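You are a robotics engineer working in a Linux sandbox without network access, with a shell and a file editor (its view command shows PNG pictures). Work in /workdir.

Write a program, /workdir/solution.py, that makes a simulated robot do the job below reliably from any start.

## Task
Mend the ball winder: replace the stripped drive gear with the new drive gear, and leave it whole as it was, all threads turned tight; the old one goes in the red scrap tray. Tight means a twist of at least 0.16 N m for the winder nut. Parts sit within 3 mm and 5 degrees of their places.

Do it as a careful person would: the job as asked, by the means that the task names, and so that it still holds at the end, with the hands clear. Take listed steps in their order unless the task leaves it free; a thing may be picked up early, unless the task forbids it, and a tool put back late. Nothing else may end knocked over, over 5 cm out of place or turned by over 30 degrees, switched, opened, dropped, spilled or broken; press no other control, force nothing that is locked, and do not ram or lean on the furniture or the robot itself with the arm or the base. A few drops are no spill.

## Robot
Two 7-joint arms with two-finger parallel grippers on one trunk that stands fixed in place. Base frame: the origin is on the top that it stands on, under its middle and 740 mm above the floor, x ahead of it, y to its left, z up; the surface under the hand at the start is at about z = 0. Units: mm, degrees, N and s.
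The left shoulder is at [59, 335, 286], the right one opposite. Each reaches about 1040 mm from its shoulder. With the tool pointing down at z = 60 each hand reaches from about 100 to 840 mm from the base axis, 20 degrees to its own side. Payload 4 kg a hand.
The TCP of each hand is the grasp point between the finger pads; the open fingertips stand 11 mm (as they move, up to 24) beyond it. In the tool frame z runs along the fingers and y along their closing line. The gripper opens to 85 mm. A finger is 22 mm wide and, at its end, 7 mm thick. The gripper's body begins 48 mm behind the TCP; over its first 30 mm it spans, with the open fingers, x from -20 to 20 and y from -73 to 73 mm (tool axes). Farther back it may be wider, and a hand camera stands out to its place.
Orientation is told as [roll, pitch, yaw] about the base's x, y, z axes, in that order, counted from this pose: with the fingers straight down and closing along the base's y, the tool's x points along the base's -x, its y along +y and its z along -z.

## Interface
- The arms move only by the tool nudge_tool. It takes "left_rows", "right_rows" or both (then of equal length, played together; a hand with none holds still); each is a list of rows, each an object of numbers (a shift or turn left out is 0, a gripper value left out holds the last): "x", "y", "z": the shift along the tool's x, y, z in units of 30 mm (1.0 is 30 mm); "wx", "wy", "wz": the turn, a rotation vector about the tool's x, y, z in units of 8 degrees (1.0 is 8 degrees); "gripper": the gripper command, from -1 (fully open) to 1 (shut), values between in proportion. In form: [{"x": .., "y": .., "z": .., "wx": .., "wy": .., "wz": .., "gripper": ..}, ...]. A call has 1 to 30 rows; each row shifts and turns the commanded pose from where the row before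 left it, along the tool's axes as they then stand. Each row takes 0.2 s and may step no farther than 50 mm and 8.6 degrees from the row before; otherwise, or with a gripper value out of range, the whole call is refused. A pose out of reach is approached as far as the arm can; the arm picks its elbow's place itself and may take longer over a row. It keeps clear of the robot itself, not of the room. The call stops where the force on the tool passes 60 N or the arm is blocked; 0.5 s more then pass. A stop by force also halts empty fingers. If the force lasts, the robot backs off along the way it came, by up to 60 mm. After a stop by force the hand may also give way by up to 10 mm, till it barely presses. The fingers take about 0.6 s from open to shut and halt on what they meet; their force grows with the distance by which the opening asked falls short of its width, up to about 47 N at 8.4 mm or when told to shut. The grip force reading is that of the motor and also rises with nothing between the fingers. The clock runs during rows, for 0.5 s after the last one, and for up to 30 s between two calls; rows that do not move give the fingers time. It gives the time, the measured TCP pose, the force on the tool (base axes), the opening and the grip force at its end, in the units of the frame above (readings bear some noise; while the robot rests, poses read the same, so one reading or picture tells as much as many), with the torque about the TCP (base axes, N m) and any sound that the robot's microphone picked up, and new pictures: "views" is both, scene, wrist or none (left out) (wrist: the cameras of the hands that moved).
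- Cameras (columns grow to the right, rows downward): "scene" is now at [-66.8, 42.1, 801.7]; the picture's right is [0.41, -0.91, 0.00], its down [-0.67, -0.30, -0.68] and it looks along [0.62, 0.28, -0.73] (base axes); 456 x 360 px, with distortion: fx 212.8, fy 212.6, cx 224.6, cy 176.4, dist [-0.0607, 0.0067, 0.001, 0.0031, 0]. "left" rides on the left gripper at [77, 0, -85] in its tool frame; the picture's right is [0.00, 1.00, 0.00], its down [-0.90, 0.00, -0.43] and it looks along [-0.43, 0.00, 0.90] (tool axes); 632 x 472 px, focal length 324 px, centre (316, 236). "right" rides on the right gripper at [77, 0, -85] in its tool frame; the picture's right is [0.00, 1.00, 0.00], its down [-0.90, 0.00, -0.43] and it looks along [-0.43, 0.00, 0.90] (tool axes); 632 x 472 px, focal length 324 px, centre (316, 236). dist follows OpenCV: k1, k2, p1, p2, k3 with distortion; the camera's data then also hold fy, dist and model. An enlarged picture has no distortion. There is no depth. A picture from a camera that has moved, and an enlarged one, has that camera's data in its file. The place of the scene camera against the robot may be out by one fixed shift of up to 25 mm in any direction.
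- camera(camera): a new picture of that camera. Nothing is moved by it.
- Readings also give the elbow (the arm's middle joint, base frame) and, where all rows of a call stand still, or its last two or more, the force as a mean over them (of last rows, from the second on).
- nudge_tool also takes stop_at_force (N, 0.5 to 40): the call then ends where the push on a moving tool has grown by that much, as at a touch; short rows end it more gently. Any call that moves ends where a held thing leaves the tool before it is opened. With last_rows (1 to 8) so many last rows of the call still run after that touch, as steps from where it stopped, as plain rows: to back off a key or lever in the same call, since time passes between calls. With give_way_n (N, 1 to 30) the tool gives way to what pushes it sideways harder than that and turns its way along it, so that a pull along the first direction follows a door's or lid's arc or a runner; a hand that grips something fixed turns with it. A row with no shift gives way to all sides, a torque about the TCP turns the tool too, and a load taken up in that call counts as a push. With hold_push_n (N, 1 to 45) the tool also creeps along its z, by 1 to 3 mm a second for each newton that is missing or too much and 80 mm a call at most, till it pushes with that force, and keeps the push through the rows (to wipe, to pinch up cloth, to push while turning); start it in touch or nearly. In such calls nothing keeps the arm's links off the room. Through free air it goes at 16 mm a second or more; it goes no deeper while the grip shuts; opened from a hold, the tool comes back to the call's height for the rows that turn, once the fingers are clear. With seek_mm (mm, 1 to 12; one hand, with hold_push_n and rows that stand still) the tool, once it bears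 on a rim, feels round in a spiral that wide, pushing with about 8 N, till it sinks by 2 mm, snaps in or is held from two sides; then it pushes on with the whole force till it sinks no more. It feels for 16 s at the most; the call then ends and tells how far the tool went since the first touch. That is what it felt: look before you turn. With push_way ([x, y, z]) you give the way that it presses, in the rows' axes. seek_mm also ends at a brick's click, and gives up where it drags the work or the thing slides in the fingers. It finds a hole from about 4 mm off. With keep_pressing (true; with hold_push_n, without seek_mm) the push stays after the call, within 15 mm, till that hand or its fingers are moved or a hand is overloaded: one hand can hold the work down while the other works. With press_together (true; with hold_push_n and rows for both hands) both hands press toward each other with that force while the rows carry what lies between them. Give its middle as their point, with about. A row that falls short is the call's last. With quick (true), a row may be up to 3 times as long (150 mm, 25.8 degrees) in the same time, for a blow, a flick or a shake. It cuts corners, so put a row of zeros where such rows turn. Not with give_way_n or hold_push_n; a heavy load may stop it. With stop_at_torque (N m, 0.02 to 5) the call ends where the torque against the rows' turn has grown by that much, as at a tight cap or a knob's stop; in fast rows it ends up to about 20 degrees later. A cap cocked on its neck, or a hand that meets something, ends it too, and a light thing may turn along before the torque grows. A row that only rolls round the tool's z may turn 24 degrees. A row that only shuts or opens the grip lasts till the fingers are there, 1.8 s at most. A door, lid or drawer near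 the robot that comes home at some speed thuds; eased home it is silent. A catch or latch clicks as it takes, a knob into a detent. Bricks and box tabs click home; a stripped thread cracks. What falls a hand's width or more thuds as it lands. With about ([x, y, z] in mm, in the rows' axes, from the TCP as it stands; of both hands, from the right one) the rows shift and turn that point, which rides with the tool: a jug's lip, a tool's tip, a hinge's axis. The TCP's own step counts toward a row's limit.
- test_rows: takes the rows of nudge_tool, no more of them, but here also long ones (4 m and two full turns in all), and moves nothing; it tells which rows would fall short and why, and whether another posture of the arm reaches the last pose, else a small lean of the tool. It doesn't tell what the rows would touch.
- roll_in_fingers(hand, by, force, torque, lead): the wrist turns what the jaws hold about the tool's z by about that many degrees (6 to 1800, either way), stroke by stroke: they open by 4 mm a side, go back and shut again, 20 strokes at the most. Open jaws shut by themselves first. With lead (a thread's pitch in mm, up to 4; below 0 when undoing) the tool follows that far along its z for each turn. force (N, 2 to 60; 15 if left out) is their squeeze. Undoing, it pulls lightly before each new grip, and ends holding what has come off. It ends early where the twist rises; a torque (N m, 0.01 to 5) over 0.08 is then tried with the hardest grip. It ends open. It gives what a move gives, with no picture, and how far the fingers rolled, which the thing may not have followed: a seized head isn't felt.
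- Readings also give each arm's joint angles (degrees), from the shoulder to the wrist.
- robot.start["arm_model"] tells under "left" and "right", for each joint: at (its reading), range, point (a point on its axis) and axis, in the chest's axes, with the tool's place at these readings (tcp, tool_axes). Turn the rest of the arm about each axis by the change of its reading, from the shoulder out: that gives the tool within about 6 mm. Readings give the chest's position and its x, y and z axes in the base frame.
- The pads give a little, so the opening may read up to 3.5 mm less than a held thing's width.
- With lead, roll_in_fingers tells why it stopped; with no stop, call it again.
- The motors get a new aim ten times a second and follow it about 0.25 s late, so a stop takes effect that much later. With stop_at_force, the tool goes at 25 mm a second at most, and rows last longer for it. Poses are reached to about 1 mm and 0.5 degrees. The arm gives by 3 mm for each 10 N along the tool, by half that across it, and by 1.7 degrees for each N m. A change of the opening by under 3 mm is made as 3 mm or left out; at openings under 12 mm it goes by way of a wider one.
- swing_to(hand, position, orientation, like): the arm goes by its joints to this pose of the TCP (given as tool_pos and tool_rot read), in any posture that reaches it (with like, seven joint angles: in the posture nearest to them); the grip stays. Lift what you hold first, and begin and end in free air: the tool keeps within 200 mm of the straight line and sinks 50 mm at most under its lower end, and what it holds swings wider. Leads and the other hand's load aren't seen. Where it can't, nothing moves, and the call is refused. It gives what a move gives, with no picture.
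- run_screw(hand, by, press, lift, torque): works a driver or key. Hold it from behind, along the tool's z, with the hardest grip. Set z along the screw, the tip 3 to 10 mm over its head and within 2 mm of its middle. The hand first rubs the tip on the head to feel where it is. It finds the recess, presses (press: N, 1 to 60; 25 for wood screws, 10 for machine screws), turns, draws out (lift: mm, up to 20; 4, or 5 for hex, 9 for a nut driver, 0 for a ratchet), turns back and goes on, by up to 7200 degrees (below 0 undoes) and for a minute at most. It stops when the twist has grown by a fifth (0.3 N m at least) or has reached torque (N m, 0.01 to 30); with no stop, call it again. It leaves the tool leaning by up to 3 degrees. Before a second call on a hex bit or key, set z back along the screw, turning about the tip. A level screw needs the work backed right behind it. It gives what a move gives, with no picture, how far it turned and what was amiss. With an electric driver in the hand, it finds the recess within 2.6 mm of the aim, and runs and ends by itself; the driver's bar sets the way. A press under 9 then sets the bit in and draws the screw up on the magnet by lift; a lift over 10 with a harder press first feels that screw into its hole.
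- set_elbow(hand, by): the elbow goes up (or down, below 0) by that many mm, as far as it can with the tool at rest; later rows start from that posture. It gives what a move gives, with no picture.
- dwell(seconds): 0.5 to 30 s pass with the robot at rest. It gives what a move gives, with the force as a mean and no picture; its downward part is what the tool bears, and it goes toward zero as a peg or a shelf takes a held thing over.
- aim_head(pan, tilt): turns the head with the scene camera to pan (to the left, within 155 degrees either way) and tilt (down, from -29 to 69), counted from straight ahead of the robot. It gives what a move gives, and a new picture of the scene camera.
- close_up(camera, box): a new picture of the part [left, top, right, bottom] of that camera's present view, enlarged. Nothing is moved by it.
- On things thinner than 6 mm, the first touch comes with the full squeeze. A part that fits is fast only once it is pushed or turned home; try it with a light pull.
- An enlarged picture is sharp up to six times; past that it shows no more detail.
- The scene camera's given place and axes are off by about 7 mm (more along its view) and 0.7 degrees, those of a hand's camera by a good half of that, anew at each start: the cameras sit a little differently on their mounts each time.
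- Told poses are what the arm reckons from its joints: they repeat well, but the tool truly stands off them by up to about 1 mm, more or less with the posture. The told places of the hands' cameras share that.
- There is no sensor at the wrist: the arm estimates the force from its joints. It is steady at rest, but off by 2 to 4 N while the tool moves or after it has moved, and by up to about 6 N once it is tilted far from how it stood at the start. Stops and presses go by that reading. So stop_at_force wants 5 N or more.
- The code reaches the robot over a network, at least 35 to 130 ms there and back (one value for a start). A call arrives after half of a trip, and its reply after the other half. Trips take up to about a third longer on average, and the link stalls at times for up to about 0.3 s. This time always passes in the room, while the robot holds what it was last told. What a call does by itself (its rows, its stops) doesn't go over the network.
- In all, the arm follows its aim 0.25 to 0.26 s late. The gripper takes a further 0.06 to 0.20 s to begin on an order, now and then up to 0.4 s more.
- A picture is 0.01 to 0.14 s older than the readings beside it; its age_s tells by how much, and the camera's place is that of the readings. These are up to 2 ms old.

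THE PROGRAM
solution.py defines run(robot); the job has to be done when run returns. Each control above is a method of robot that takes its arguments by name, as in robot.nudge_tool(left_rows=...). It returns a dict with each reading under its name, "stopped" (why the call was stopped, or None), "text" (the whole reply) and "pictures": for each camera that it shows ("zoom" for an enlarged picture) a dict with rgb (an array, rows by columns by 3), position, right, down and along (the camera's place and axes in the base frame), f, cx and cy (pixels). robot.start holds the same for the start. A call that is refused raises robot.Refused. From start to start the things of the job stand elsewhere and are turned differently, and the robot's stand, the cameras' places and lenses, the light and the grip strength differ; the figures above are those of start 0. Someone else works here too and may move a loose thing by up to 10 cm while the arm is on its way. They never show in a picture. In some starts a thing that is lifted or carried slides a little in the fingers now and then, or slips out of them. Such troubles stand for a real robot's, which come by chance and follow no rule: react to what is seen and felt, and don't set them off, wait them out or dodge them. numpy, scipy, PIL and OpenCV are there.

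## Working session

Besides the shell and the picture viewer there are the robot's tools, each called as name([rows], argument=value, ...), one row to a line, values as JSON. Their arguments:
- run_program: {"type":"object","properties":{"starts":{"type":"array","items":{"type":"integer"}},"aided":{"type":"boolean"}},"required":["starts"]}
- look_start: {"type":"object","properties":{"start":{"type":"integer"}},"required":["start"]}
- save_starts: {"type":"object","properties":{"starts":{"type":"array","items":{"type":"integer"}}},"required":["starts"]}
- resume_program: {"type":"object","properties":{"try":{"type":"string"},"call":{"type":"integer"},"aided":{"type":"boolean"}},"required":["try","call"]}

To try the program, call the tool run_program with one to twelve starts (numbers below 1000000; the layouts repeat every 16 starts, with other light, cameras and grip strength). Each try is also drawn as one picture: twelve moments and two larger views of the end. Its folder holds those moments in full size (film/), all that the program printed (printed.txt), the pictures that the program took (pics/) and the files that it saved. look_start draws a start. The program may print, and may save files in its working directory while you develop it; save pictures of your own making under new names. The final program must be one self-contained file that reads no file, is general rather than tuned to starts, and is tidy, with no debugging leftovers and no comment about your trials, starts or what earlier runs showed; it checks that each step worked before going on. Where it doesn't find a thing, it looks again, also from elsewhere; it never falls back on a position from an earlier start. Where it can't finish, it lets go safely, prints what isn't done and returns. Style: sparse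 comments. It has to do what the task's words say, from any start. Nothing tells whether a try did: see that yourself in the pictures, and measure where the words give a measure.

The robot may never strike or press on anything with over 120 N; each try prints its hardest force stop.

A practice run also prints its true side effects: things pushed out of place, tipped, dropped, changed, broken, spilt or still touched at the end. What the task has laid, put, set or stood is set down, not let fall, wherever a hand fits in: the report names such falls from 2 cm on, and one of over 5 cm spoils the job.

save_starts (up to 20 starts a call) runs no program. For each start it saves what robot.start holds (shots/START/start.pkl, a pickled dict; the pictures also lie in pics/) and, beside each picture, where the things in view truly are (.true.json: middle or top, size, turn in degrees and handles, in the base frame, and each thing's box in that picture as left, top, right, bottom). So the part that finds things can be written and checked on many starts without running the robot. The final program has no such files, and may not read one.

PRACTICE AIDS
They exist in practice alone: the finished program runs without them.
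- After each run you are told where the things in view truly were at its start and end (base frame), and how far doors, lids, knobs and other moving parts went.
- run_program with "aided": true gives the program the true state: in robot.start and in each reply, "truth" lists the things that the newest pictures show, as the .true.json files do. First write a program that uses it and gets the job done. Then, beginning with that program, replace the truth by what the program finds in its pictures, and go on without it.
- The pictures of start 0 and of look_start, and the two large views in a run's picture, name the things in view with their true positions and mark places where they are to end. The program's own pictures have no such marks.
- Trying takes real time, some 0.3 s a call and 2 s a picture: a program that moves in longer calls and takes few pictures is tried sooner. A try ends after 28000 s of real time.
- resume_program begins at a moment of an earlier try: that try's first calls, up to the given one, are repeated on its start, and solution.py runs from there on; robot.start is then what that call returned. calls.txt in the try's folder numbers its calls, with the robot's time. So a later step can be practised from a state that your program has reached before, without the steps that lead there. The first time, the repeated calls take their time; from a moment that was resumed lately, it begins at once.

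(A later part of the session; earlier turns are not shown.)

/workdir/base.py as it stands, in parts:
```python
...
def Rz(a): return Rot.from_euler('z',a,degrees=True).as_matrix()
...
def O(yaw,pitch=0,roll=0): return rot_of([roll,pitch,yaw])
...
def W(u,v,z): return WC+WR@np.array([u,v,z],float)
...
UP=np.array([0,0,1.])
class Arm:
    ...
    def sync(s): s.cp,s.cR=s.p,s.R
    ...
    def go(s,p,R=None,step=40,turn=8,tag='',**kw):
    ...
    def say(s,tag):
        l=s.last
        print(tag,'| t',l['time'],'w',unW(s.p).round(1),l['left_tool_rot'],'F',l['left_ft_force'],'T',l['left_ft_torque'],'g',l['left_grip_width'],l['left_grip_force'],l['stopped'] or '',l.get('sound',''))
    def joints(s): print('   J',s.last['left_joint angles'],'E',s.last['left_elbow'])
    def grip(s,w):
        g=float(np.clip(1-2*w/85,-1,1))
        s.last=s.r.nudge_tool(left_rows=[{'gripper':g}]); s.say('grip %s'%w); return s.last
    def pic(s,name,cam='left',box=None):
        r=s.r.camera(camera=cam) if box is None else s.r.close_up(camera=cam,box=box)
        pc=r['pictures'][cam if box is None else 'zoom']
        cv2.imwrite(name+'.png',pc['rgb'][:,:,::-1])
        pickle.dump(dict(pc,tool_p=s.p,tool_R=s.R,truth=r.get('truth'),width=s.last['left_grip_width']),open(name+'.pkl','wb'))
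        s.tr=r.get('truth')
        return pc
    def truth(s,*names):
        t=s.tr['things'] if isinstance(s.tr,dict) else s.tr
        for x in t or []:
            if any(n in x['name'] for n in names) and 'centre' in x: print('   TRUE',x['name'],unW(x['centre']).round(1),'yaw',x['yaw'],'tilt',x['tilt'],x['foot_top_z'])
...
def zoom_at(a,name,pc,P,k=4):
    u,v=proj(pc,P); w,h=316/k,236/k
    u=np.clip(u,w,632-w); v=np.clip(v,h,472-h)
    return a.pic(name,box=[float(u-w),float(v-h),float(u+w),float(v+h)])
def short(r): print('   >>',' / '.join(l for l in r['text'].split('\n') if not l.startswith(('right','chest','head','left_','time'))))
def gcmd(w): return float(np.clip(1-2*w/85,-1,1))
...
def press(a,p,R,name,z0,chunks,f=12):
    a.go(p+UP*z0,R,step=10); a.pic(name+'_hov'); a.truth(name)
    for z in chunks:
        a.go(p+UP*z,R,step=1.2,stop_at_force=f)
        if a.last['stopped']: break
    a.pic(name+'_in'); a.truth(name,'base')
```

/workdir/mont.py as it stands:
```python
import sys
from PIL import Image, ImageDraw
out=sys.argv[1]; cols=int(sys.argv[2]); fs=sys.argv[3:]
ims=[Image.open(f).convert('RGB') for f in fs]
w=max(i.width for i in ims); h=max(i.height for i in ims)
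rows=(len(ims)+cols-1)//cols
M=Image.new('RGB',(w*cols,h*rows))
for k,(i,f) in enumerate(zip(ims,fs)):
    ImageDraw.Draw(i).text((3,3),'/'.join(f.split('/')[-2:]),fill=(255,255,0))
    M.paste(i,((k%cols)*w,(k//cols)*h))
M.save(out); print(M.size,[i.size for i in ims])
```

```bash
cd /workdir/runs/012_start0; head -24 printed.txt | cut -c1-200; tail -1 calls.txt
```

```text
 go [-20.  60. 150.] | t 314.0 w [-20.6  59.6 150.1] [0.0, 0.1, -135.1] F [-1.0, -0.7, 2.7] T [0.34, -0.1, 0.12] g 64.7 0.0  
grip 55 | t 315.7 w [-20.7  59.5 149.9] [0.0, 0.1, -135.1] F [-1.9, -0.3, 2.4] T [0.12, -0.2, 0.07] g 54.8 0.1  
 go [-55. 195. 125.] | t 317.1 w [-56.3 194.8 125.4] [0.2, 0.2, -135.1] F [-0.4, 0.8, 2.8] T [0.07, -0.06, 0.06] g 54.8 0.0  
   TRUE winder crank [-61.2 194.8  34. ] yaw -135.0 tilt 0 [11.0, 57.0]
 go [-55. 195.  55.] | t 318.4 w [-55.6 194.7  55. ] [0.0, 0.0, -135.0] F [-1.4, 0.4, 2.0] T [0.03, -0.32, 0.14] g 54.8 0.1  
 go [-55. 195.  35.] | t 319.7 w [-56.  194.8  34.8] [0.0, 0.1, -135.0] F [0.6, 0.6, 2.6] T [0.08, 0.06, 0.19] g 54.8 0.1  
grip 0 | t 320.9 w [-56.  194.8  34.8] [0.0, 0.1, -135.1] F [0.8, 0.4, 2.7] T [0.14, 0.07, 0.21] g 29.9 46.4  
   TRUE winder crank [-61.2 194.8  34. ] yaw -135.0 tilt 0 [11.0, 57.0]
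 go [-55. 195. 125.] | t 322.6 w [-56.1 195.2 125.6] [0.0, 0.1, -135.1] F [-3.6, 0.4, 1.5] T [0.14, -0.46, 0.12] g 29.9 46.7  
 go [-46.5   0.  125. ] | t 325.1 w [-46.8  -0.  124.8] [-0.1, 0.1, -135.0] F [-0.3, 1.2, 2.7] T [-0.07, 0.07, 0.01] g 29.9 47.0  
 go [-46.5   0.  120. ] | t 325.9 w [-46.4  -0.3 120.6] [0.0, 0.1, -135.0] F [-2.1, -0.4, 3.7] T [0.05, -0.27, 0.12] g 29.9 47.2  
   TRUE winder crank [-52.7  -0.4 119. ] yaw -135.0 tilt 2 [95.0, 144.0]
 go [-46.5   0.   97. ] | t 330.6 w [-46.9   0.   99.8] [0.0, 0.1, -135.0] F [-2.0, -1.2, 3.7] T [0.19, -0.15, 0.02] g 29.9 46.7  
 go [-46.5   0.   83. ] | t 333.6 w [-46.6  -0.1  88.8] [0.0, 0.2, -135.0] F [-5.7, -1.8, 10.5] T [0.19, -0.31, 0.16] g 29.9 47.3  
   TRUE winder crank [-52.7  -0.4  88. ] yaw -135.0 tilt 2 [63.0, 112.0]
   TRUE ball winder base [-1.1  0.3 70. ] yaw -135.0 tilt 0 [11.0, 128.0]
grip 50 | t 335.1 w [-46.7   0.1  88.7] [0.0, 0.1, -135.0] F [-0.6, -0.7, 1.9] T [0.13, -0.1, 0.1] g 49.9 0.0  
 go [-46.5   0.  143. ] | t 336.0 w [-46.9  -0.4 143.7] [0.0, 0.1, -135.1] F [-2.8, -0.7, 1.6] T [0.28, -0.42, 0.03] g 49.9 0.1  
   TRUE new drive gear [-30.8   0.3  54. ] yaw 135.0 tilt 0 [31.0, 77.0]
   TRUE winder crank [-52.7  -0.4  88. ] yaw -135.0 tilt 2 [63.0, 112.0]
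   TRUE ball winder base [-1.1  0.3 70. ] yaw -135.0 tilt 0 [11.0, 128.0]
 go [-50.3 114.6 136. ] | t 338.1 w [-50.1 113.8 136.9] [0.0, 0.1, -135.1] F [-0.9, 0.3, 1.7] T [0.1, -0.15, 0.09] g 49.9 0.0  
   TRUE winder nut [-49.9 114.2  19. ] yaw -59.0 tilt 0 [11.0, 26.0]
 go [-50.3 114.6  56. ] | t 340.3 w [-50.5 114.   57.5] [0.0, 0.1, -135.0] F [-1.6, 0.2, 3.2] T [0.09, -0.28, 0.27] g 49.9 0.0  
242 410.1 s camera
```

```bash
cd /workdir; cat > solution.py <<'E'
exec(open('/workdir/base.py').read())
def run(robot):
    a=Arm(robot)
    stroke=[{'gripper':gcmd(23)}]+[{'wz':3.0}]*5+[{'gripper':gcmd(36)}]+[{'wz':-3.0}]*5
    for i in range(2):
        a.last=robot.nudge_tool(left_rows=stroke*2+[{'z':0.67/30}]); a.cp=a.cp-UP*0.67; a.say('strokes')
    a.go(W(-30.5,0,103),O(-135)); a.pic('a'); a.truth('nut')
    a.last=robot.roll_in_fingers(hand='left',by=720,force=15,lead=1.0,torque=0.25); a.say('roll'); short(a.last); a.sync()
    print({k:v for k,v in a.last.items() if k not in robot.start and k!='truth'})
    a.pic('b'); a.truth('nut','crank','base')
    a.last=robot.roll_in_fingers(hand='left',by=180,force=15,lead=1.0,torque=0.25); a.say('roll'); short(a.last); a.sync()
    a.pic('c'); a.truth('nut','crank','base')
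E
```

```text
(no output)
```

resume_program(try="runs/012_start0", call=242, aided=true)

```text
start 0: the program ran to its end; ended at 468 s after 8 calls; force stops 0; side effects: none; picture: runs/013_start0/film.png
truly, at the start (base frame, mm): new drive gear middle [892.0, 602.0, 34.0], turned 140.0 degrees; winder bridge middle [693.0, 453.0, 57.0], turned -135.0 degrees; winder crank middle [656.0, 415.0, 88.0], turned -135.0 degrees; winder bobbin middle [742.0, 502.0, 103.0], turned -135.0 degrees; winder nut middle [672.0, 431.0, 86.0], turned -135.0 degrees; stripped drive gear middle [672.0, 431.0, 54.0], turned -135.0 degrees; red scrap tray top [488.0, 247.0, 15.0], turned 45.0 degrees; scrap tray middle [488.0, 247.0, 22.0], turned -135.0 degrees
truly, at the end (base frame, mm): new drive gear middle [672.0, 431.0, 54.0], turned 135.0 degrees; winder bridge middle [693.0, 453.0, 57.0], turned -135.0 degrees; winder crank middle [656.0, 415.0, 88.0], turned -135.0 degrees; winder bobbin middle [615.0, 588.0, 49.0], turned -135.0 degrees; winder nut middle [671.0, 431.0, 86.0], turned -60.0 degrees; stripped drive gear middle [489.0, 249.0, 38.0], turned -135.0 degrees; red scrap tray top [488.0, 247.0, 15.0], turned 45.0 degrees; ball winder base middle [693.0, 452.0, 70.0], turned -135.0 degrees; winder board middle [651.0, 495.0, 11.0], turned -135.0 degrees; scrap tray middle [488.0, 247.0, 22.0], turned -135.0 degrees; winder leaflet middle [965.0, 356.0, 133.0], turned -134.0 degrees; yellow baby jumper middle [681.0, 84.0, 29.0], its own corners (two of the hem, then the upper outer ends) [[702.0, 163.0, 6.0], [649.0, -41.0, 9.0], [738.0, 69.0, 8.0], [731.0, 74.0, 5.0]], the middle of its top edge [747.0, 98.0, 19.0], 21%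 lying open; finishing basket middle [672.0, 71.0, 40.0], turned -135.0 degrees
strokes | t 416.4 w [-30.9  -0.5 104.2] [0.0, 0.1, -74.8] F [-1.1, 1.4, 3.3] T [-0.15, -0.19, 0.04] g 36.5 0.0  
strokes | t 425.4 w [-30.6  -0.5 103.7] [0.1, -0.2, -75.0] F [-2.6, -1.4, 2.3] T [0.24, -0.36, 0.02] g 36.5 0.0  
 go [-30.5   0.  103. ] | t 427.6 w [-30.2  -0.2 104. ] [-0.2, -0.1, -135.2] F [-1.2, 0.1, 1.9] T [0.11, -0.18, 0.0] g 36.5 0.0  
   TRUE winder nut [-30.8   0.3  86. ] yaw -148.0 tilt 0 [79.0, 94.0]
roll | t 456.2 w [-30.5   0.3 103.1] [-0.1, 0.1, -164.6] F [-0.2, -0.5, 1.9] T [0.1, -0.1, 0.08] g 40.9 0.0 the twist at the wrist rose to the torque asked for 
   >> fingers rolled: 249.0 / strokes: 4 / stopped: the twist at the wrist rose to the torque asked for
{'left_mean force': [-0.38, -0.46, 1.75], 'right_mean force': [-0.7, -0.4, 1.2], 'fingers rolled': 249.0, 'strokes': 4}
   TRUE winder crank [-52.7  -0.4  88. ] yaw -135.0 tilt 2 [63.0, 112.0]
   TRUE winder nut [-30.8   0.3  86. ] yaw -59.0 tilt 0 [78.0, 93.0]
   TRUE ball winder base [-0.4 -0.4 70. ] yaw -135.0 tilt 0 [11.0, 128.0]
roll | t 467.7 w [-30.7   0.5 102.9] [0.0, 0.0, -167.5] F [-0.4, 0.3, 2.9] T [-0.04, 0.03, 0.17] g 40.9 0.1 the twist at the wrist rose to the torque asked for 
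   >> fingers rolled: 2.0 / strokes: 2 / stopped: the twist at the wrist rose to the torque asked for
   TRUE winder crank [-52.7  -0.4  88. ] yaw -135.0 tilt 2 [63.0, 112.0]
   TRUE winder nut [-30.8   0.3  86. ] yaw -60.0 tilt 0 [78.0, 93.0]
   TRUE ball winder base [-0.4 -0.4 70. ] yaw -135.0 tilt 0 [11.0, 128.0]
```

```bash
cd /workdir/runs/013_start0; cat printed.txt | cut -c1-400; tail -8 calls.txt
```

```text
strokes | t 416.4 w [-30.9  -0.5 104.2] [0.0, 0.1, -74.8] F [-1.1, 1.4, 3.3] T [-0.15, -0.19, 0.04] g 36.5 0.0  
strokes | t 425.4 w [-30.6  -0.5 103.7] [0.1, -0.2, -75.0] F [-2.6, -1.4, 2.3] T [0.24, -0.36, 0.02] g 36.5 0.0  
 go [-30.5   0.  103. ] | t 427.6 w [-30.2  -0.2 104. ] [-0.2, -0.1, -135.2] F [-1.2, 0.1, 1.9] T [0.11, -0.18, 0.0] g 36.5 0.0  
   TRUE winder nut [-30.8   0.3  86. ] yaw -148.0 tilt 0 [79.0, 94.0]
roll | t 456.2 w [-30.5   0.3 103.1] [-0.1, 0.1, -164.6] F [-0.2, -0.5, 1.9] T [0.1, -0.1, 0.08] g 40.9 0.0 the twist at the wrist rose to the torque asked for 
   >> fingers rolled: 249.0 / strokes: 4 / stopped: the twist at the wrist rose to the torque asked for
{'left_mean force': [-0.38, -0.46, 1.75], 'right_mean force': [-0.7, -0.4, 1.2], 'fingers rolled': 249.0, 'strokes': 4}
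   TRUE winder crank [-52.7  -0.4  88. ] yaw -135.0 tilt 2 [63.0, 112.0]
   TRUE winder nut [-30.8   0.3  86. ] yaw -59.0 tilt 0 [78.0, 93.0]
   TRUE ball winder base [-0.4 -0.4 70. ] yaw -135.0 tilt 0 [11.0, 128.0]
roll | t 467.7 w [-30.7   0.5 102.9] [0.0, 0.0, -167.5] F [-0.4, 0.3, 2.9] T [-0.04, 0.03, 0.17] g 40.9 0.1 the twist at the wrist rose to the torque asked for 
   >> fingers rolled: 2.0 / strokes: 2 / stopped: the twist at the wrist rose to the torque asked for
   TRUE winder crank [-52.7  -0.4  88. ] yaw -135.0 tilt 2 [63.0, 112.0]
   TRUE winder nut [-30.8   0.3  86. ] yaw -60.0 tilt 0 [78.0, 93.0]
   TRUE ball winder base [-0.4 -0.4 70. ] yaw -135.0 tilt 0 [11.0, 128.0]
243 416.4 s nudge_tool
244 425.4 s nudge_tool
245 427.6 s nudge_tool
246 427.7 s camera
247 456.2 s roll_in_fingers
248 456.2 s camera
249 467.7 s roll_in_fingers
250 467.8 s camera
```

```bash
cd /workdir; cat > solution.py <<'E'
exec(open('/workdir/base.py').read())
def run(robot):
    a=Arm(robot)
    a.go(W(-30.5,0,103),O(-125)); a.quiet=True
    a.grip(0)
    for i in range(22):
        a.last=robot.nudge_tool(left_rows=[{'wz':(1.0 if i<14 else 3.0)/8}]); a.say('turn'); 
        if 'crack' in a.last['text'] or 'sound' in a.last['text']: short(a.last)
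        if i%3==2: a.pic('t'); a.truth('nut')
        if a.last['stopped']: break
    a.grip(40)
E
```

```text
(no output)
```

resume_program(try="runs/013_start0", call=250, aided=true)

```text
start 0: the program ran to its end; ended at 490 s after 32 calls; force stops 0; side effects: none; picture: runs/014_start0/film.png
truly, at the start (base frame, mm): new drive gear middle [892.0, 602.0, 34.0], turned 140.0 degrees; winder bridge middle [693.0, 453.0, 57.0], turned -135.0 degrees; winder crank middle [656.0, 415.0, 88.0], turned -135.0 degrees; winder bobbin middle [742.0, 502.0, 103.0], turned -135.0 degrees; winder nut middle [672.0, 431.0, 86.0], turned -135.0 degrees; stripped drive gear middle [672.0, 431.0, 54.0], turned -135.0 degrees; red scrap tray top [488.0, 247.0, 15.0], turned 45.0 degrees; scrap tray middle [488.0, 247.0, 22.0], turned -135.0 degrees
truly, at the end (base frame, mm): new drive gear middle [672.0, 431.0, 54.0], turned 135.0 degrees; winder bridge middle [693.0, 453.0, 57.0], turned -135.0 degrees; winder crank middle [656.0, 415.0, 88.0], turned -135.0 degrees; winder bobbin middle [615.0, 588.0, 49.0], turned -135.0 degrees; winder nut middle [671.0, 431.0, 86.0], turned -61.0 degrees; stripped drive gear middle [489.0, 249.0, 38.0], turned -135.0 degrees; red scrap tray top [488.0, 247.0, 15.0], turned 45.0 degrees; ball winder base middle [693.0, 452.0, 70.0], turned -135.0 degrees; winder board middle [651.0, 495.0, 11.0], turned -135.0 degrees; scrap tray middle [488.0, 247.0, 22.0], turned -135.0 degrees; winder leaflet middle [965.0, 356.0, 133.0], turned -134.0 degrees; yellow baby jumper middle [681.0, 84.0, 29.0], its own corners (two of the hem, then the upper outer ends) [[702.0, 163.0, 6.0], [649.0, -41.0, 9.0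], [738.0, 69.0, 8.0], [731.0, 74.0, 5.0]], the middle of its top edge [747.0, 98.0, 19.0], 21% lying open; finishing basket middle [672.0, 71.0, 40.0], turned -135.0 degrees
 [0.0, 0.1, -129.4] F [-1.1, -1.5, 1.9] T [0.39, -0.07, 0.09] g 27.5 46.7  
turn | t 475.5 w [-30.9   0.2 103.1] [0.0, 0.1, -130.6] F [-0.9, -0.2, 1.8] T [0.27, -0.01, 0.09] g 27.5 46.9  
   TRUE winder nut [-30.8   0.3  86. ] yaw -61.0 tilt 0 [78.0, 93.0]
turn | t 476.4 w [-30.9   0.2 103.1] [0.0, 0.1, -131.5] F [-1.2, -0.3, 1.9] T [0.29, -0.1, 0.16] g 27.3 46.9  
turn | t 477.2 w [-30.9   0.2 103.1] [0.0, 0.1, -132.6] F [-0.5, 0.5, 1.8] T [0.07, 0.0, 0.16] g 27.3 46.8  
turn | t 477.9 w [-30.9   0.2 103.1] [0.0, 0.1, -133.4] F [-0.3, -1.6, 2.4] T [0.33, 0.01, 0.22] g 27.3 46.9  
   TRUE winder nut [-30.8   0.3  86. ] yaw -61.0 tilt 0 [78.0, 93.0]
turn | t 478.8 w [-30.9   0.2 103.1] [0.0, 0.1, -134.2] F [-0.7, -1.1, 4.1] T [0.27, -0.17, 0.31] g 27.3 47.2  
turn | t 479.6 w [-30.9   0.2 103.1] [0.0, 0.1, -135.2] F [0.8, 0.7, 3.2] T [-0.04, 0.05, 0.35] g 26.7 46.9  
turn | t 480.4 w [-30.9   0.2 103.1] [0.0, 0.1, -136.2] F [-0.5, -0.8, 3.8] T [0.2, -0.16, 0.43] g 26.7 46.3  
   TRUE winder nut [-30.8   0.3  86. ] yaw -61.0 tilt 0 [78.0, 93.0]
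turn | t 481.2 w [-30.9   0.2 103.1] [0.0, 0.1, -137.0] F [-1.1, -0.7, 2.5] T [0.2, -0.22, 0.51] g 27.3 46.8  
turn | t 482.0 w [-30.8   0.3 103.1] [0.0, 0.1, -138.0] F [-1.9, -0.4, 1.7] T [0.22, -0.37, 0.49] g 27.3 46.8  
turn | t 482.8 w [-30.8   0.3 103. ] [0.0, 0.1, -140.8] F [-1.3, -0.6, 2.3] T [0.27, -0.27, 0.62] g 27.5 46.5  
   TRUE winder nut [-30.8   0.3  86. ] yaw -61.0 tilt 0 [78.0, 93.0]
turn | t 483.7 w [-30.9   0.3 103. ] [-0.1, 0.1, -143.8] F [-1.4, 1.1, 2.9] T [0.0, -0.15, 0.5] g 27.5 47.4  
turn | t 484.5 w [-30.9   0.4 102.9] [-0.1, 0.2, -146.9] F [-1.4, -1.8, 1.7] T [0.48, -0.16, 0.44] g 27.5 46.6  
turn | t 485.2 w [-30.8   0.5 102.9] [-0.1, 0.2, -150.3] F [-0.6, -1.0, 2.3] T [0.21, -0.05, 0.28] g 28.1 46.2  
   TRUE winder nut [-30.8   0.3  86. ] yaw -61.0 tilt 0 [78.0, 93.0]
turn | t 486.1 w [-31.1   0.5 102.9] [-0.1, 0.2, -153.3] F [-1.6, 1.1, 2.6] T [-0.04, -0.32, 0.24] g 28.1 46.8  
turn | t 486.9 w [-31.    0.5 102.9] [-0.1, 0.2, -156.3] F [-1.4, 0.2, 2.0] T [0.23, -0.23, 0.25] g 27.5 47.1  
turn | t 487.7 w [-31.    0.5 102.9] [-0.1, 0.2, -159.6] F [-2.9, 0.3, 3.4] T [0.11, -0.4, 0.12] g 27.5 46.5  
   TRUE winder nut [-30.8   0.3  86. ] yaw -61.0 tilt 0 [78.0, 93.0]
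turn | t 488.6 w [-31.    0.5 102.8] [-0.2, 0.2, -162.5] F [-2.8, 1.2, 2.5] T [0.21, -0.24, 0.14] g 27.3 46.2  
grip 40 | t 489.5 w [-31.2  -0.2 102.7] [-0.2, 0.2, -163.0] F [-1.0, -0.2, 4.0] T [0.02, -0.03, 0.12] g 40.0 0.1
```

```bash
cd /workdir/runs/014_start0; head -14 printed.txt | cut -c1-300
```

```text
 go [-30.5   0.  103. ] | t 469.6 w [-30.4  -0.5 103.4] [0.2, 0.1, -124.8] F [-0.9, 0.0, 3.2] T [0.0, -0.19, 0.08] g 40.9 0.0  
grip 0 | t 470.6 w [-30.7   0.2 103.4] [0.1, 0.1, -124.8] F [-3.6, 0.0, 2.6] T [0.13, -0.33, 0.13] g 27.5 47.1  
turn | t 471.4 w [-30.7   0.2 103.3] [0.1, 0.0, -125.5] F [-3.0, 0.3, 2.3] T [0.09, -0.41, 0.25] g 27.5 46.9  
turn | t 472.1 w [-30.8   0.2 103.3] [0.0, 0.1, -126.6] F [-0.7, 1.1, 3.3] T [-0.09, -0.15, 0.21] g 27.5 46.6  
turn | t 472.9 w [-30.8   0.2 103.2] [0.0, 0.1, -127.4] F [-1.3, 0.1, 2.4] T [0.03, -0.16, 0.2] g 27.5 47.2  
   TRUE winder nut [-30.8   0.3  86. ] yaw -61.0 tilt 0 [78.0, 93.0]
turn | t 473.8 w [-30.9   0.1 103.2] [0.0, 0.1, -128.4] F [-0.8, -0.6, 3.5] T [0.2, -0.12, 0.16] g 27.5 46.9  
turn | t 474.6 w [-30.9   0.2 103.1] [0.0, 0.1, -129.4] F [-1.1, -1.5, 1.9] T [0.39, -0.07, 0.09] g 27.5 46.7  
turn | t 475.5 w [-30.9   0.2 103.1] [0.0, 0.1, -130.6] F [-0.9, -0.2, 1.8] T [0.27, -0.01, 0.09] g 27.5 46.9  
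   TRUE winder nut [-30.8   0.3  86. ] yaw -61.0 tilt 0 [78.0, 93.0]
turn | t 476.4 w [-30.9   0.2 103.1] [0.0, 0.1, -131.5] F [-1.2, -0.3, 1.9] T [0.29, -0.1, 0.16] g 27.3 46.9  
turn | t 477.2 w [-30.9   0.2 103.1] [0.0, 0.1, -132.6] F [-0.5, 0.5, 1.8] T [0.07, 0.0, 0.16] g 27.3 46.8  
turn | t 477.9 w [-30.9   0.2 103.1] [0.0, 0.1, -133.4] F [-0.3, -1.6, 2.4] T [0.33, 0.01, 0.22] g 27.3 46.9  
   TRUE winder nut [-30.8   0.3  86. ] yaw -61.0 tilt 0 [78.0, 93.0]
```

```bash
cd /workdir; tail -1 runs/014_start0/calls.txt; cat > solution.py <<'E'
exec(open('/workdir/base.py').read())
def run(robot):
    a=Arm(robot)
    a.go(a.cp+UP*90); a.grip(65)
    R=O(-166,25)
    c=W(39.9,150.2,0)
    g=c+UP*68-R[:,2]*8
    a.go(g+UP*130,R); a.pic('b0')
    a.go(g+UP*60,R); pc=a.pic('b1'); zoom_at(a,'b1z',pc,c+UP*86,4)
    a.go(g,step=15); a.grip(0); pc=a.pic('b2'); zoom_at(a,'b2z',pc,c+UP*86,3); a.truth('bobbin')
    a.go(g+UP*105,step=20)
    for du,dv,yaw in ((0,0,9),(2.0,0,0),(0,1.3,4)):
        Q=Rz(yaw); t=W(69.7+du,dv,54)+Q@(g-c)
        a.go(t+UP*50,Q@R,step=20); a.joints()
        press(a,t,Q@R,'bobbin',42,(15,-3),f=10)
        a.go(t+UP*50,step=5)
    a.go(t+UP*4,step=2,stop_at_force=15)
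    a.grip(65); a.go(a.cp+UP*45-a.cR[:,2]*30); pc=a.pic('b3'); a.truth('bobbin')
E
```

```text
282 489.5 s nudge_tool
```

resume_program(try="runs/014_start0", call=282, aided=true)

```text
start 0: the program ran to its end; ended at 538 s after 35 calls; force stops 0; side effects: none; picture: runs/015_start0/film.png
truly, at the start (base frame, mm): new drive gear middle [892.0, 602.0, 34.0], turned 140.0 degrees; winder bridge middle [693.0, 453.0, 57.0], turned -135.0 degrees; winder crank middle [656.0, 415.0, 88.0], turned -135.0 degrees; winder bobbin middle [742.0, 502.0, 103.0], turned -135.0 degrees; winder nut middle [672.0, 431.0, 86.0], turned -135.0 degrees; stripped drive gear middle [672.0, 431.0, 54.0], turned -135.0 degrees; red scrap tray top [488.0, 247.0, 15.0], turned 45.0 degrees; scrap tray middle [488.0, 247.0, 22.0], turned -135.0 degrees
truly, at the end (base frame, mm): new drive gear middle [671.0, 431.0, 54.0], turned 135.0 degrees; winder bridge middle [693.0, 453.0, 57.0], turned -135.0 degrees; winder crank middle [655.0, 415.0, 88.0], turned -135.0 degrees; winder bobbin middle [742.0, 502.0, 103.0], turned -136.0 degrees; winder nut middle [671.0, 431.0, 86.0], turned -61.0 degrees; stripped drive gear middle [489.0, 249.0, 38.0], turned -135.0 degrees; red scrap tray top [488.0, 247.0, 15.0], turned 45.0 degrees; ball winder base middle [692.0, 453.0, 70.0], turned -135.0 degrees; winder board middle [651.0, 495.0, 11.0], turned -135.0 degrees; winder leaflet middle [965.0, 356.0, 133.0], turned -134.0 degrees; scrap tray middle [488.0, 247.0, 22.0], turned -135.0 degrees
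.3 179.3] | t 510.0 w [ 66.9   2.4 179.8] [0.0, 25.0, -156.8] F [-1.0, -0.1, 1.7] T [-0.06, 0.0, -0.05] g 36.8 46.9  
 go [ 68.8   1.7 179.3] | t 511.0 w [ 69.7   2.4 180.1] [0.3, 25.0, -166.0] F [-0.8, -0.1, 2.1] T [-0.07, 0.07, 0.16] g 36.8 46.3  
   J [-11.8, 42.9, 5.3, 72.3, -6.6, 40.1, 5.1] E [339.9, 393.9, 593.9]
 go [ 68.8   1.7 171.3] | t 511.9 w [ 69.    2.7 171.7] [0.2, 25.0, -166.0] F [-1.1, 0.4, 2.1] T [0.01, 0.05, 0.13] g 36.8 46.3  
   TRUE winder bobbin [ 72.4   0.3 144. ] yaw -136.0 tilt 0 [107.0, 182.0]
 go [ 68.8   1.7 144.3] | t 516.2 w [ 69.9   2.3 160.7] [0.2, 25.3, -166.0] F [-1.9, 0.2, 3.9] T [0.06, -0.16, 0.12] g 36.8 46.7 stopped in row 18 (left hand): the force on the tool changed by as much as was asked; the commanded pose now lies on the row's line, as far along as the tool got 
   TRUE winder bobbin [ 73.2  -0.4 133. ] yaw -136.0 tilt 0 [96.0, 171.0]
   TRUE ball winder base [-0.4 -0.4 70. ] yaw -135.0 tilt 0 [11.0, 128.0]
 go [ 68.8   1.7 179.3] | t 517.6 w [ 68.5   1.9 179.5] [0.2, 25.3, -166.0] F [-2.1, -0.1, 0.8] T [0.14, -0.23, 0.08] g 36.8 46.5  
 go [ 66.7   2.8 179.3] | t 518.4 w [ 66.    3.1 178.8] [-0.3, 24.9, -161.9] F [-0.4, -0.4, 3.2] T [-0.02, 0.22, 0.09] g 36.8 46.7  
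   J [-8.8, 42.7, 8.6, 73.1, -5.9, 39.8, -0.6] E [341.8, 378.9, 595.0]
 go [ 66.7   2.8 171.3] | t 519.2 w [ 65.9   2.9 170.8] [-0.2, 24.9, -162.0] F [-1.3, 0.6, 3.9] T [-0.18, 0.1, -0.02] g 36.8 46.1  
   TRUE winder bobbin [ 69.6   1.7 144. ] yaw -131.0 tilt 1 [106.0, 182.0]
 go [ 66.7   2.8 144.3] | t 524.5 w [ 66.6   2.  143.9] [0.1, 25.0, -161.9] F [1.3, -1.7, 2.4] T [-0.21, -0.05, 0.04] g 36.8 46.9  
 go [ 66.7   2.8 126.3] | t 528.0 w [ 66.4   2.  130. ] [0.0, 25.1, -161.9] F [-2.2, -1.9, 9.7] T [-0.27, 0.18, 0.07] g 36.8 46.9  
   TRUE winder bobbin [ 69.6   0.3 103. ] yaw -131.0 tilt 0 [65.0, 140.0]
   TRUE ball winder base [ 0.3  0.3 70. ] yaw -135.0 tilt 0 [11.0, 128.0]
 go [ 66.7   2.8 179.3] | t 530.9 w [ 66.4   3.1 178.8] [-0.3, 24.9, -162.0] F [-2.4, 1.1, 1.2] T [0.05, -0.25, 0.1] g 36.8 46.8  
 go [ 66.7   2.8 133.3] | t 536.1 w [ 66.4   2.2 133.3] [0.1, 25.0, -161.9] F [0.3, -3.0, 2.8] T [-0.07, -0.02, 0.16] g 36.8 46.7  
grip 65 | t 537.1 w [ 66.7   3.4 133.4] [0.0, 25.0, -161.9] F [-0.9, 0.4, 2.0] T [0.03, -0.04, 0.14] g 65.2 0.0  
 go [ 55.4   8.6 205.4] | t 538.0 w [ 54.8   8.7 205.8] [0.1, 24.9, -161.9] F [0.3, 1.2, 2.3] T [-0.1, 0.13, 0.01] g 65.2 0.1  
   TRUE winder bobbin [ 69.6   0.3 103. ] yaw -136.0 tilt 0 [65.0, 140.0]
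```

```bash
cd /workdir/runs/015_start0; head -24 printed.txt | cut -c1-200; python3 ../../mont.py ../../pics/m.png 3 b1.png b1z.png b2.png b2z.png bobbin_hov.png b3.png
```

```text
 go [-31.3  -0.3 192.9] | t 491.5 w [-30.5   0.  192.3] [-0.2, 0.2, -163.0] F [0.3, -1.3, 2.2] T [0.42, -0.04, 0.13] g 40.0 0.0  
grip 65 | t 492.6 w [-30.5   0.  192.1] [-0.2, 0.2, -163.0] F [0.2, -1.1, 2.1] T [0.39, -0.05, 0.13] g 64.7 0.1  
 go [ 37.  151.9 205.3] | t 494.2 w [ 36.3 152.3 205. ] [0.1, 24.9, -165.7] F [-0.7, -1.0, 3.5] T [0.26, 0.1, 0.18] g 64.7 0.0  
 go [ 37.  151.9 135.3] | t 496.0 w [ 37.9 152.5 136.1] [0.0, 24.8, -165.6] F [-0.6, -0.2, 2.7] T [0.13, -0.12, 0.05] g 64.7 0.1  
 go [ 37.  151.9  75.3] | t 497.6 w [ 37.4 151.9  75.7] [0.1, 24.8, -165.6] F [-1.3, -0.2, 2.8] T [0.1, -0.1, 0.08] g 64.7 0.1  
grip 0 | t 498.8 w [ 37.3 152.1  75.8] [0.1, 24.8, -165.6] F [-1.3, -0.8, 2.6] T [0.12, -0.08, 0.12] g 36.8 46.6  
   TRUE winder bobbin [ 39.9 150.2  49. ] yaw -135.0 tilt 0 [11.0, 86.0]
 go [ 37.  151.9 180.3] | t 501.5 w [ 37.4 152.6 179.7] [0.1, 24.7, -165.6] F [-0.5, -0.6, 1.4] T [0.1, -0.01, 0.07] g 36.8 47.0  
 go [ 66.6   1.3 179.3] | t 503.8 w [ 67.7   1.8 178.5] [0.1, 25.0, -156.7] F [-1.6, -0.4, 2.0] T [0.12, -0.05, 0.09] g 36.8 46.4  
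   J [-6.1, 43.2, 11.9, 72.4, -6.0, 40.4, -6.5] E [346.9, 366.1, 592.1]
 go [ 66.6   1.3 171.3] | t 504.6 w [ 67.6   1.4 171.2] [0.0, 25.0, -156.8] F [-0.4, -0.3, 2.4] T [0.04, 0.16, 0.17] g 36.8 46.9  
   TRUE winder bobbin [ 71.7  -0.4 144. ] yaw -126.0 tilt 0 [106.0, 182.0]
 go [ 66.6   1.3 144.3] | t 508.6 w [ 67.1   1.2 160.1] [0.0, 24.8, -156.8] F [-0.7, -0.1, 3.1] T [-0.13, 0.24, 0.08] g 36.8 47.2 stopped in row 16 (left hand): the force on the tool changed by as muc
   TRUE winder bobbin [ 71.    0.3 133. ] yaw -126.0 tilt 0 [95.0, 170.0]
   TRUE ball winder base [-0.4 -0.4 70. ] yaw -135.0 tilt 0 [11.0, 128.0]
 go [ 66.6   1.3 179.3] | t 510.0 w [ 66.9   2.4 179.8] [0.0, 25.0, -156.8] F [-1.0, -0.1, 1.7] T [-0.06, 0.0, -0.05] g 36.8 46.9  
 go [ 68.8   1.7 179.3] | t 511.0 w [ 69.7   2.4 180.1] [0.3, 25.0, -166.0] F [-0.8, -0.1, 2.1] T [-0.07, 0.07, 0.16] g 36.8 46.3  
   J [-11.8, 42.9, 5.3, 72.3, -6.6, 40.1, 5.1] E [339.9, 393.9, 593.9]
 go [ 68.8   1.7 171.3] | t 511.9 w [ 69.    2.7 171.7] [0.2, 25.0, -166.0] F [-1.1, 0.4, 2.1] T [0.01, 0.05, 0.13] g 36.8 46.3  
   TRUE winder bobbin [ 72.4   0.3 144. ] yaw -136.0 tilt 0 [107.0, 182.0]
 go [ 68.8   1.7 144.3] | t 516.2 w [ 69.9   2.3 160.7] [0.2, 25.3, -166.0] F [-1.9, 0.2, 3.9] T [0.06, -0.16, 0.12] g 36.8 46.7 stopped in row 18 (left hand): the force on the tool changed by as much
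   TRUE winder bobbin [ 73.2  -0.4 133. ] yaw -136.0 tilt 0 [96.0, 171.0]
   TRUE ball winder base [-0.4 -0.4 70. ] yaw -135.0 tilt 0 [11.0, 128.0]
 go [ 68.8   1.7 179.3] | t 517.6 w [ 68.5   1.9 179.5] [0.2, 25.3, -166.0] F [-2.1, -0.1, 0.8] T [0.14, -0.23, 0.08] g 36.8 46.5  
(1896, 944) [(632, 472), (632, 472), (632, 472), (632, 472), (632, 472), (632, 472)]
```

View /workdir/pics/m.png

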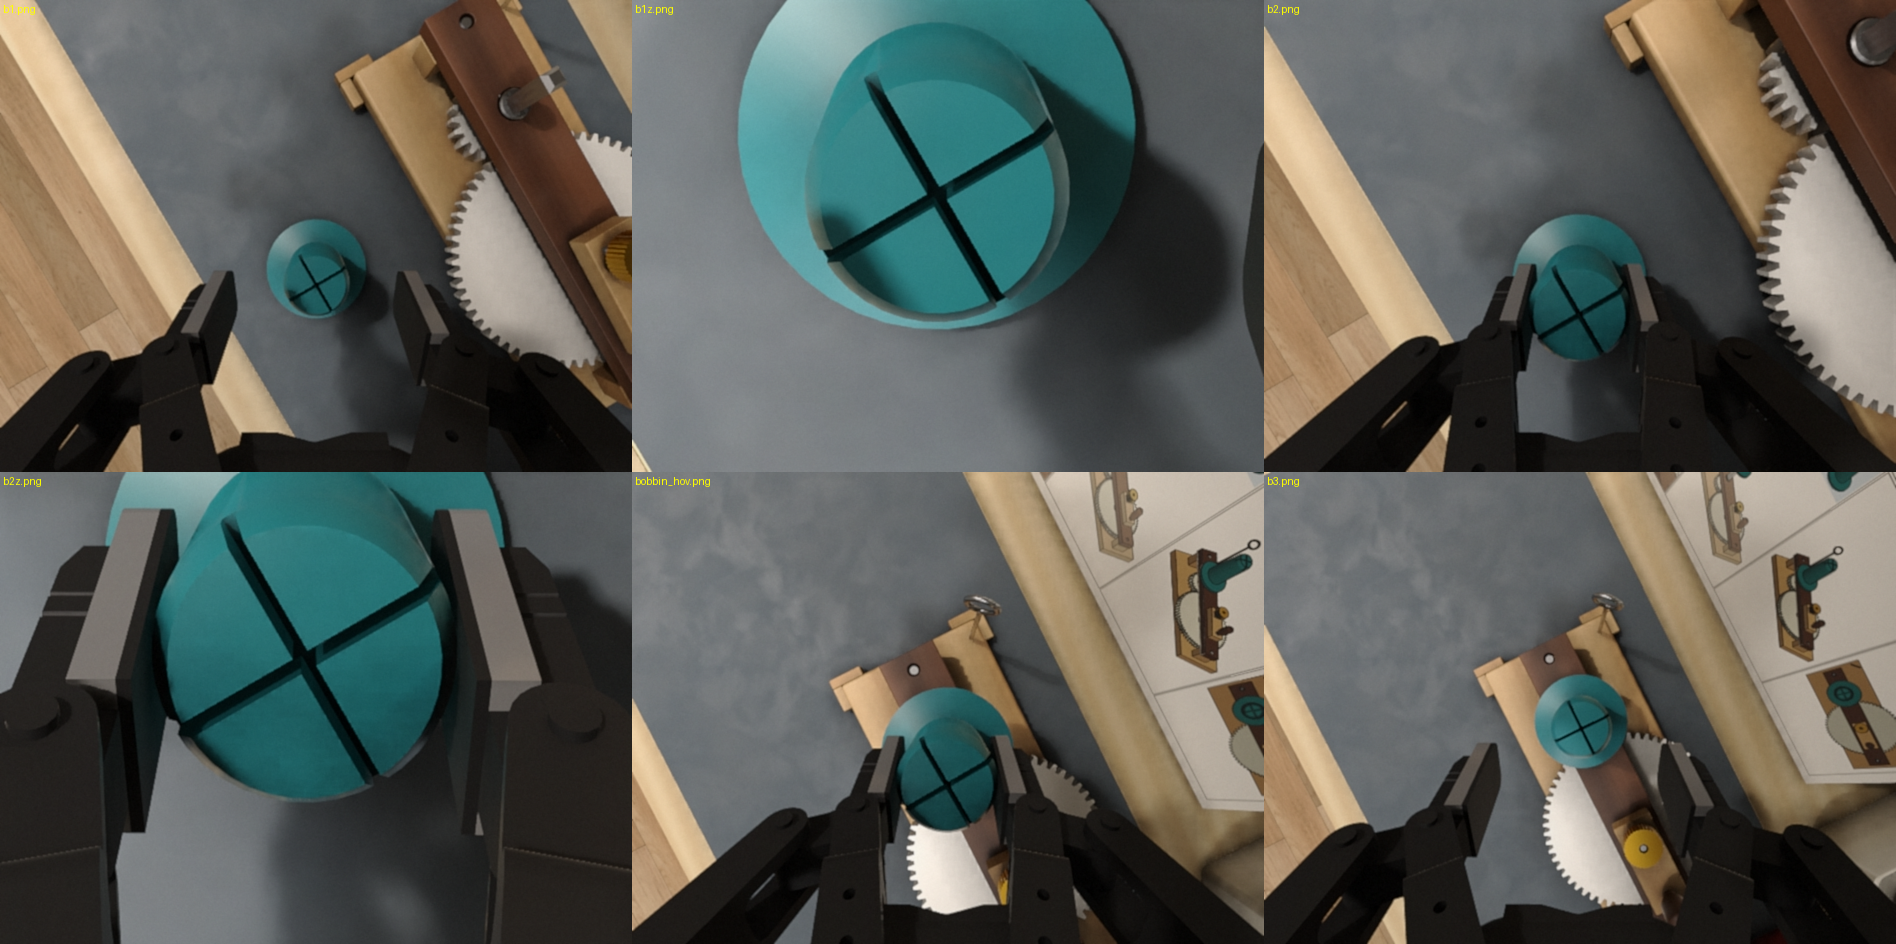

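```bash
cd /workdir
python3 - <<'E'
exec(open('/workdir/base.py').read())
a=pickle.load(open('runs/009_start0/g0.pkl','rb')); b=pickle.load(open('runs/009_start0/g0z.pkl','rb'))
for p in (a,b): print({k:v for k,v in p.items() if k not in('rgb','truth')})
# convention test
k=b['f']/a['f']
xs,ys=np.meshgrid(np.arange(632),np.arange(472))
for off in (0,0.5):
    X=((xs+off-b['cx'])/k+a['cx']-off).astype(np.float32); Y=((ys+off-b['cy'])/k+a['cy']-off).astype(np.float32)
    w=cv2.remap(a['rgb'].astype(np.float32).mean(2),X,Y,cv2.INTER_CUBIC)
    z=cv2.GaussianBlur(b['rgb'].astype(np.float32).mean(2),(0,0),3)
    M=np.eye(2,3,dtype=np.float32)
    print(off,cv2.findTransformECC(z,w,M,cv2.MOTION_AFFINE)[1].round(4).tolist())
for s in range(16):
    d=pickle.load(open(f'shots/{s}/start.pkl','rb'))['pictures']
    print(s,[(c,p['rgb'].shape[:2],p['f'],p['cx'],p['cy'],'dist' in p) for c,p in d.items() if c!='right'])
E
```

```text
{'position': array([724.8, 486.2, 254.7]), 'right': array([ 0.71, -0.71, -0.  ]), 'down': array([-0.64, -0.64,  0.44]), 'along': array([-0.31, -0.31, -0.9 ]), 'f': 324.5, 'cx': 316.0, 'cy': 236.0, 'age_s': 0.021, 'tool_p': array([670.8, 431.4, 170. ]), 'tool_R': array([[ 0.71,  0.71, -0.  ],
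       [ 0.71, -0.71, -0.  ],
       [-0.01, -0.  , -1.  ]]), 'width': 84.7}
{'position': array([724.8, 486.2, 254.7]), 'right': array([ 0.71, -0.71, -0.  ]), 'down': array([-0.64, -0.64,  0.44]), 'along': array([-0.31, -0.31, -0.9 ]), 'f': 1298.0, 'cx': 302.8, 'cy': 854.4, 'age_s': 0.031, 'tool_p': array([670.8, 431.4, 170. ]), 'tool_R': array([[ 0.71,  0.71, -0.  ],
       [ 0.71, -0.71, -0.  ],
       [-0.01, -0.  , -1.  ]]), 'width': 84.7}
0 [[1.004699945449829, -0.0005000000237487257, -2.563699960708618], [9.999999747378752e-05, 0.9965999722480774, -0.43799999356269836]]
0.5 [[1.004699945449829, -0.0005000000237487257, -1.0719000101089478], [9.999999747378752e-05, 0.9968000054359436, 1.0260000228881836]]
0 [('scene', (360, 456), 212.8, 224.6, 176.4, True), ('left', (472, 632), 324.5, 316.0, 236.0, False)]
1 [('scene', (360, 456), 209.0, 224.6, 176.4, True), ('left', (472, 632), 324.5, 316.0, 236.0, False)]
2 [('scene', (360, 456), 257.3, 224.6, 176.4, True), ('left', (472, 632), 324.5, 316.0, 236.0, False)]
3 [('scene', (360, 456), 225.3, 224.6, 176.4, True), ('left', (472, 632), 324.5, 316.0, 236.0, False)]
4 [('scene', (360, 456), 237.9, 224.6, 176.4, True), ('left', (472, 632), 324.5, 316.0, 236.0, False)]
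5 [('scene', (360, 456), 212.8, 224.6, 176.4, True), ('left', (472, 632), 324.5, 316.0, 236.0, False)]
6 [('scene', (360, 456), 208.0, 224.6, 176.4, True), ('left', (472, 632), 324.5, 316.0, 236.0, False)]
7 [('scene', (360, 456), 209.7, 224.6, 176.4, True), ('left', (472, 632), 324.5, 316.0, 236.0, False)]
8 [('scene', (360, 456), 236.1, 224.6, 176.4, True), ('left', (472, 632), 324.5, 316.0, 236.0, False)]
9 [('scene', (360, 456), 238.3, 224.6, 176.4, True), ('left', (472, 632), 324.5, 316.0, 236.0, False)]
10 [('scene', (360, 456), 263.9, 224.6, 176.4, True), ('left', (472, 632), 324.5, 316.0, 236.0, False)]
11 [('scene', (360, 456), 223.4, 224.6, 176.4, True), ('left', (472, 632), 324.5, 316.0, 236.0, False)]
12 [('scene', (360, 456), 245.7, 224.6, 176.4, True), ('left', (472, 632), 324.5, 316.0, 236.0, False)]
13 [('scene', (360, 456), 227.3, 224.6, 176.4, True), ('left', (472, 632), 324.5, 316.0, 236.0, False)]
14 [('scene', (360, 456), 250.5, 224.6, 176.4, True), ('left', (472, 632), 324.5, 316.0, 236.0, False)]
15 [('scene', (360, 456), 227.5, 224.6, 176.4, True), ('left', (472, 632), 324.5, 316.0, 236.0, False)]
```

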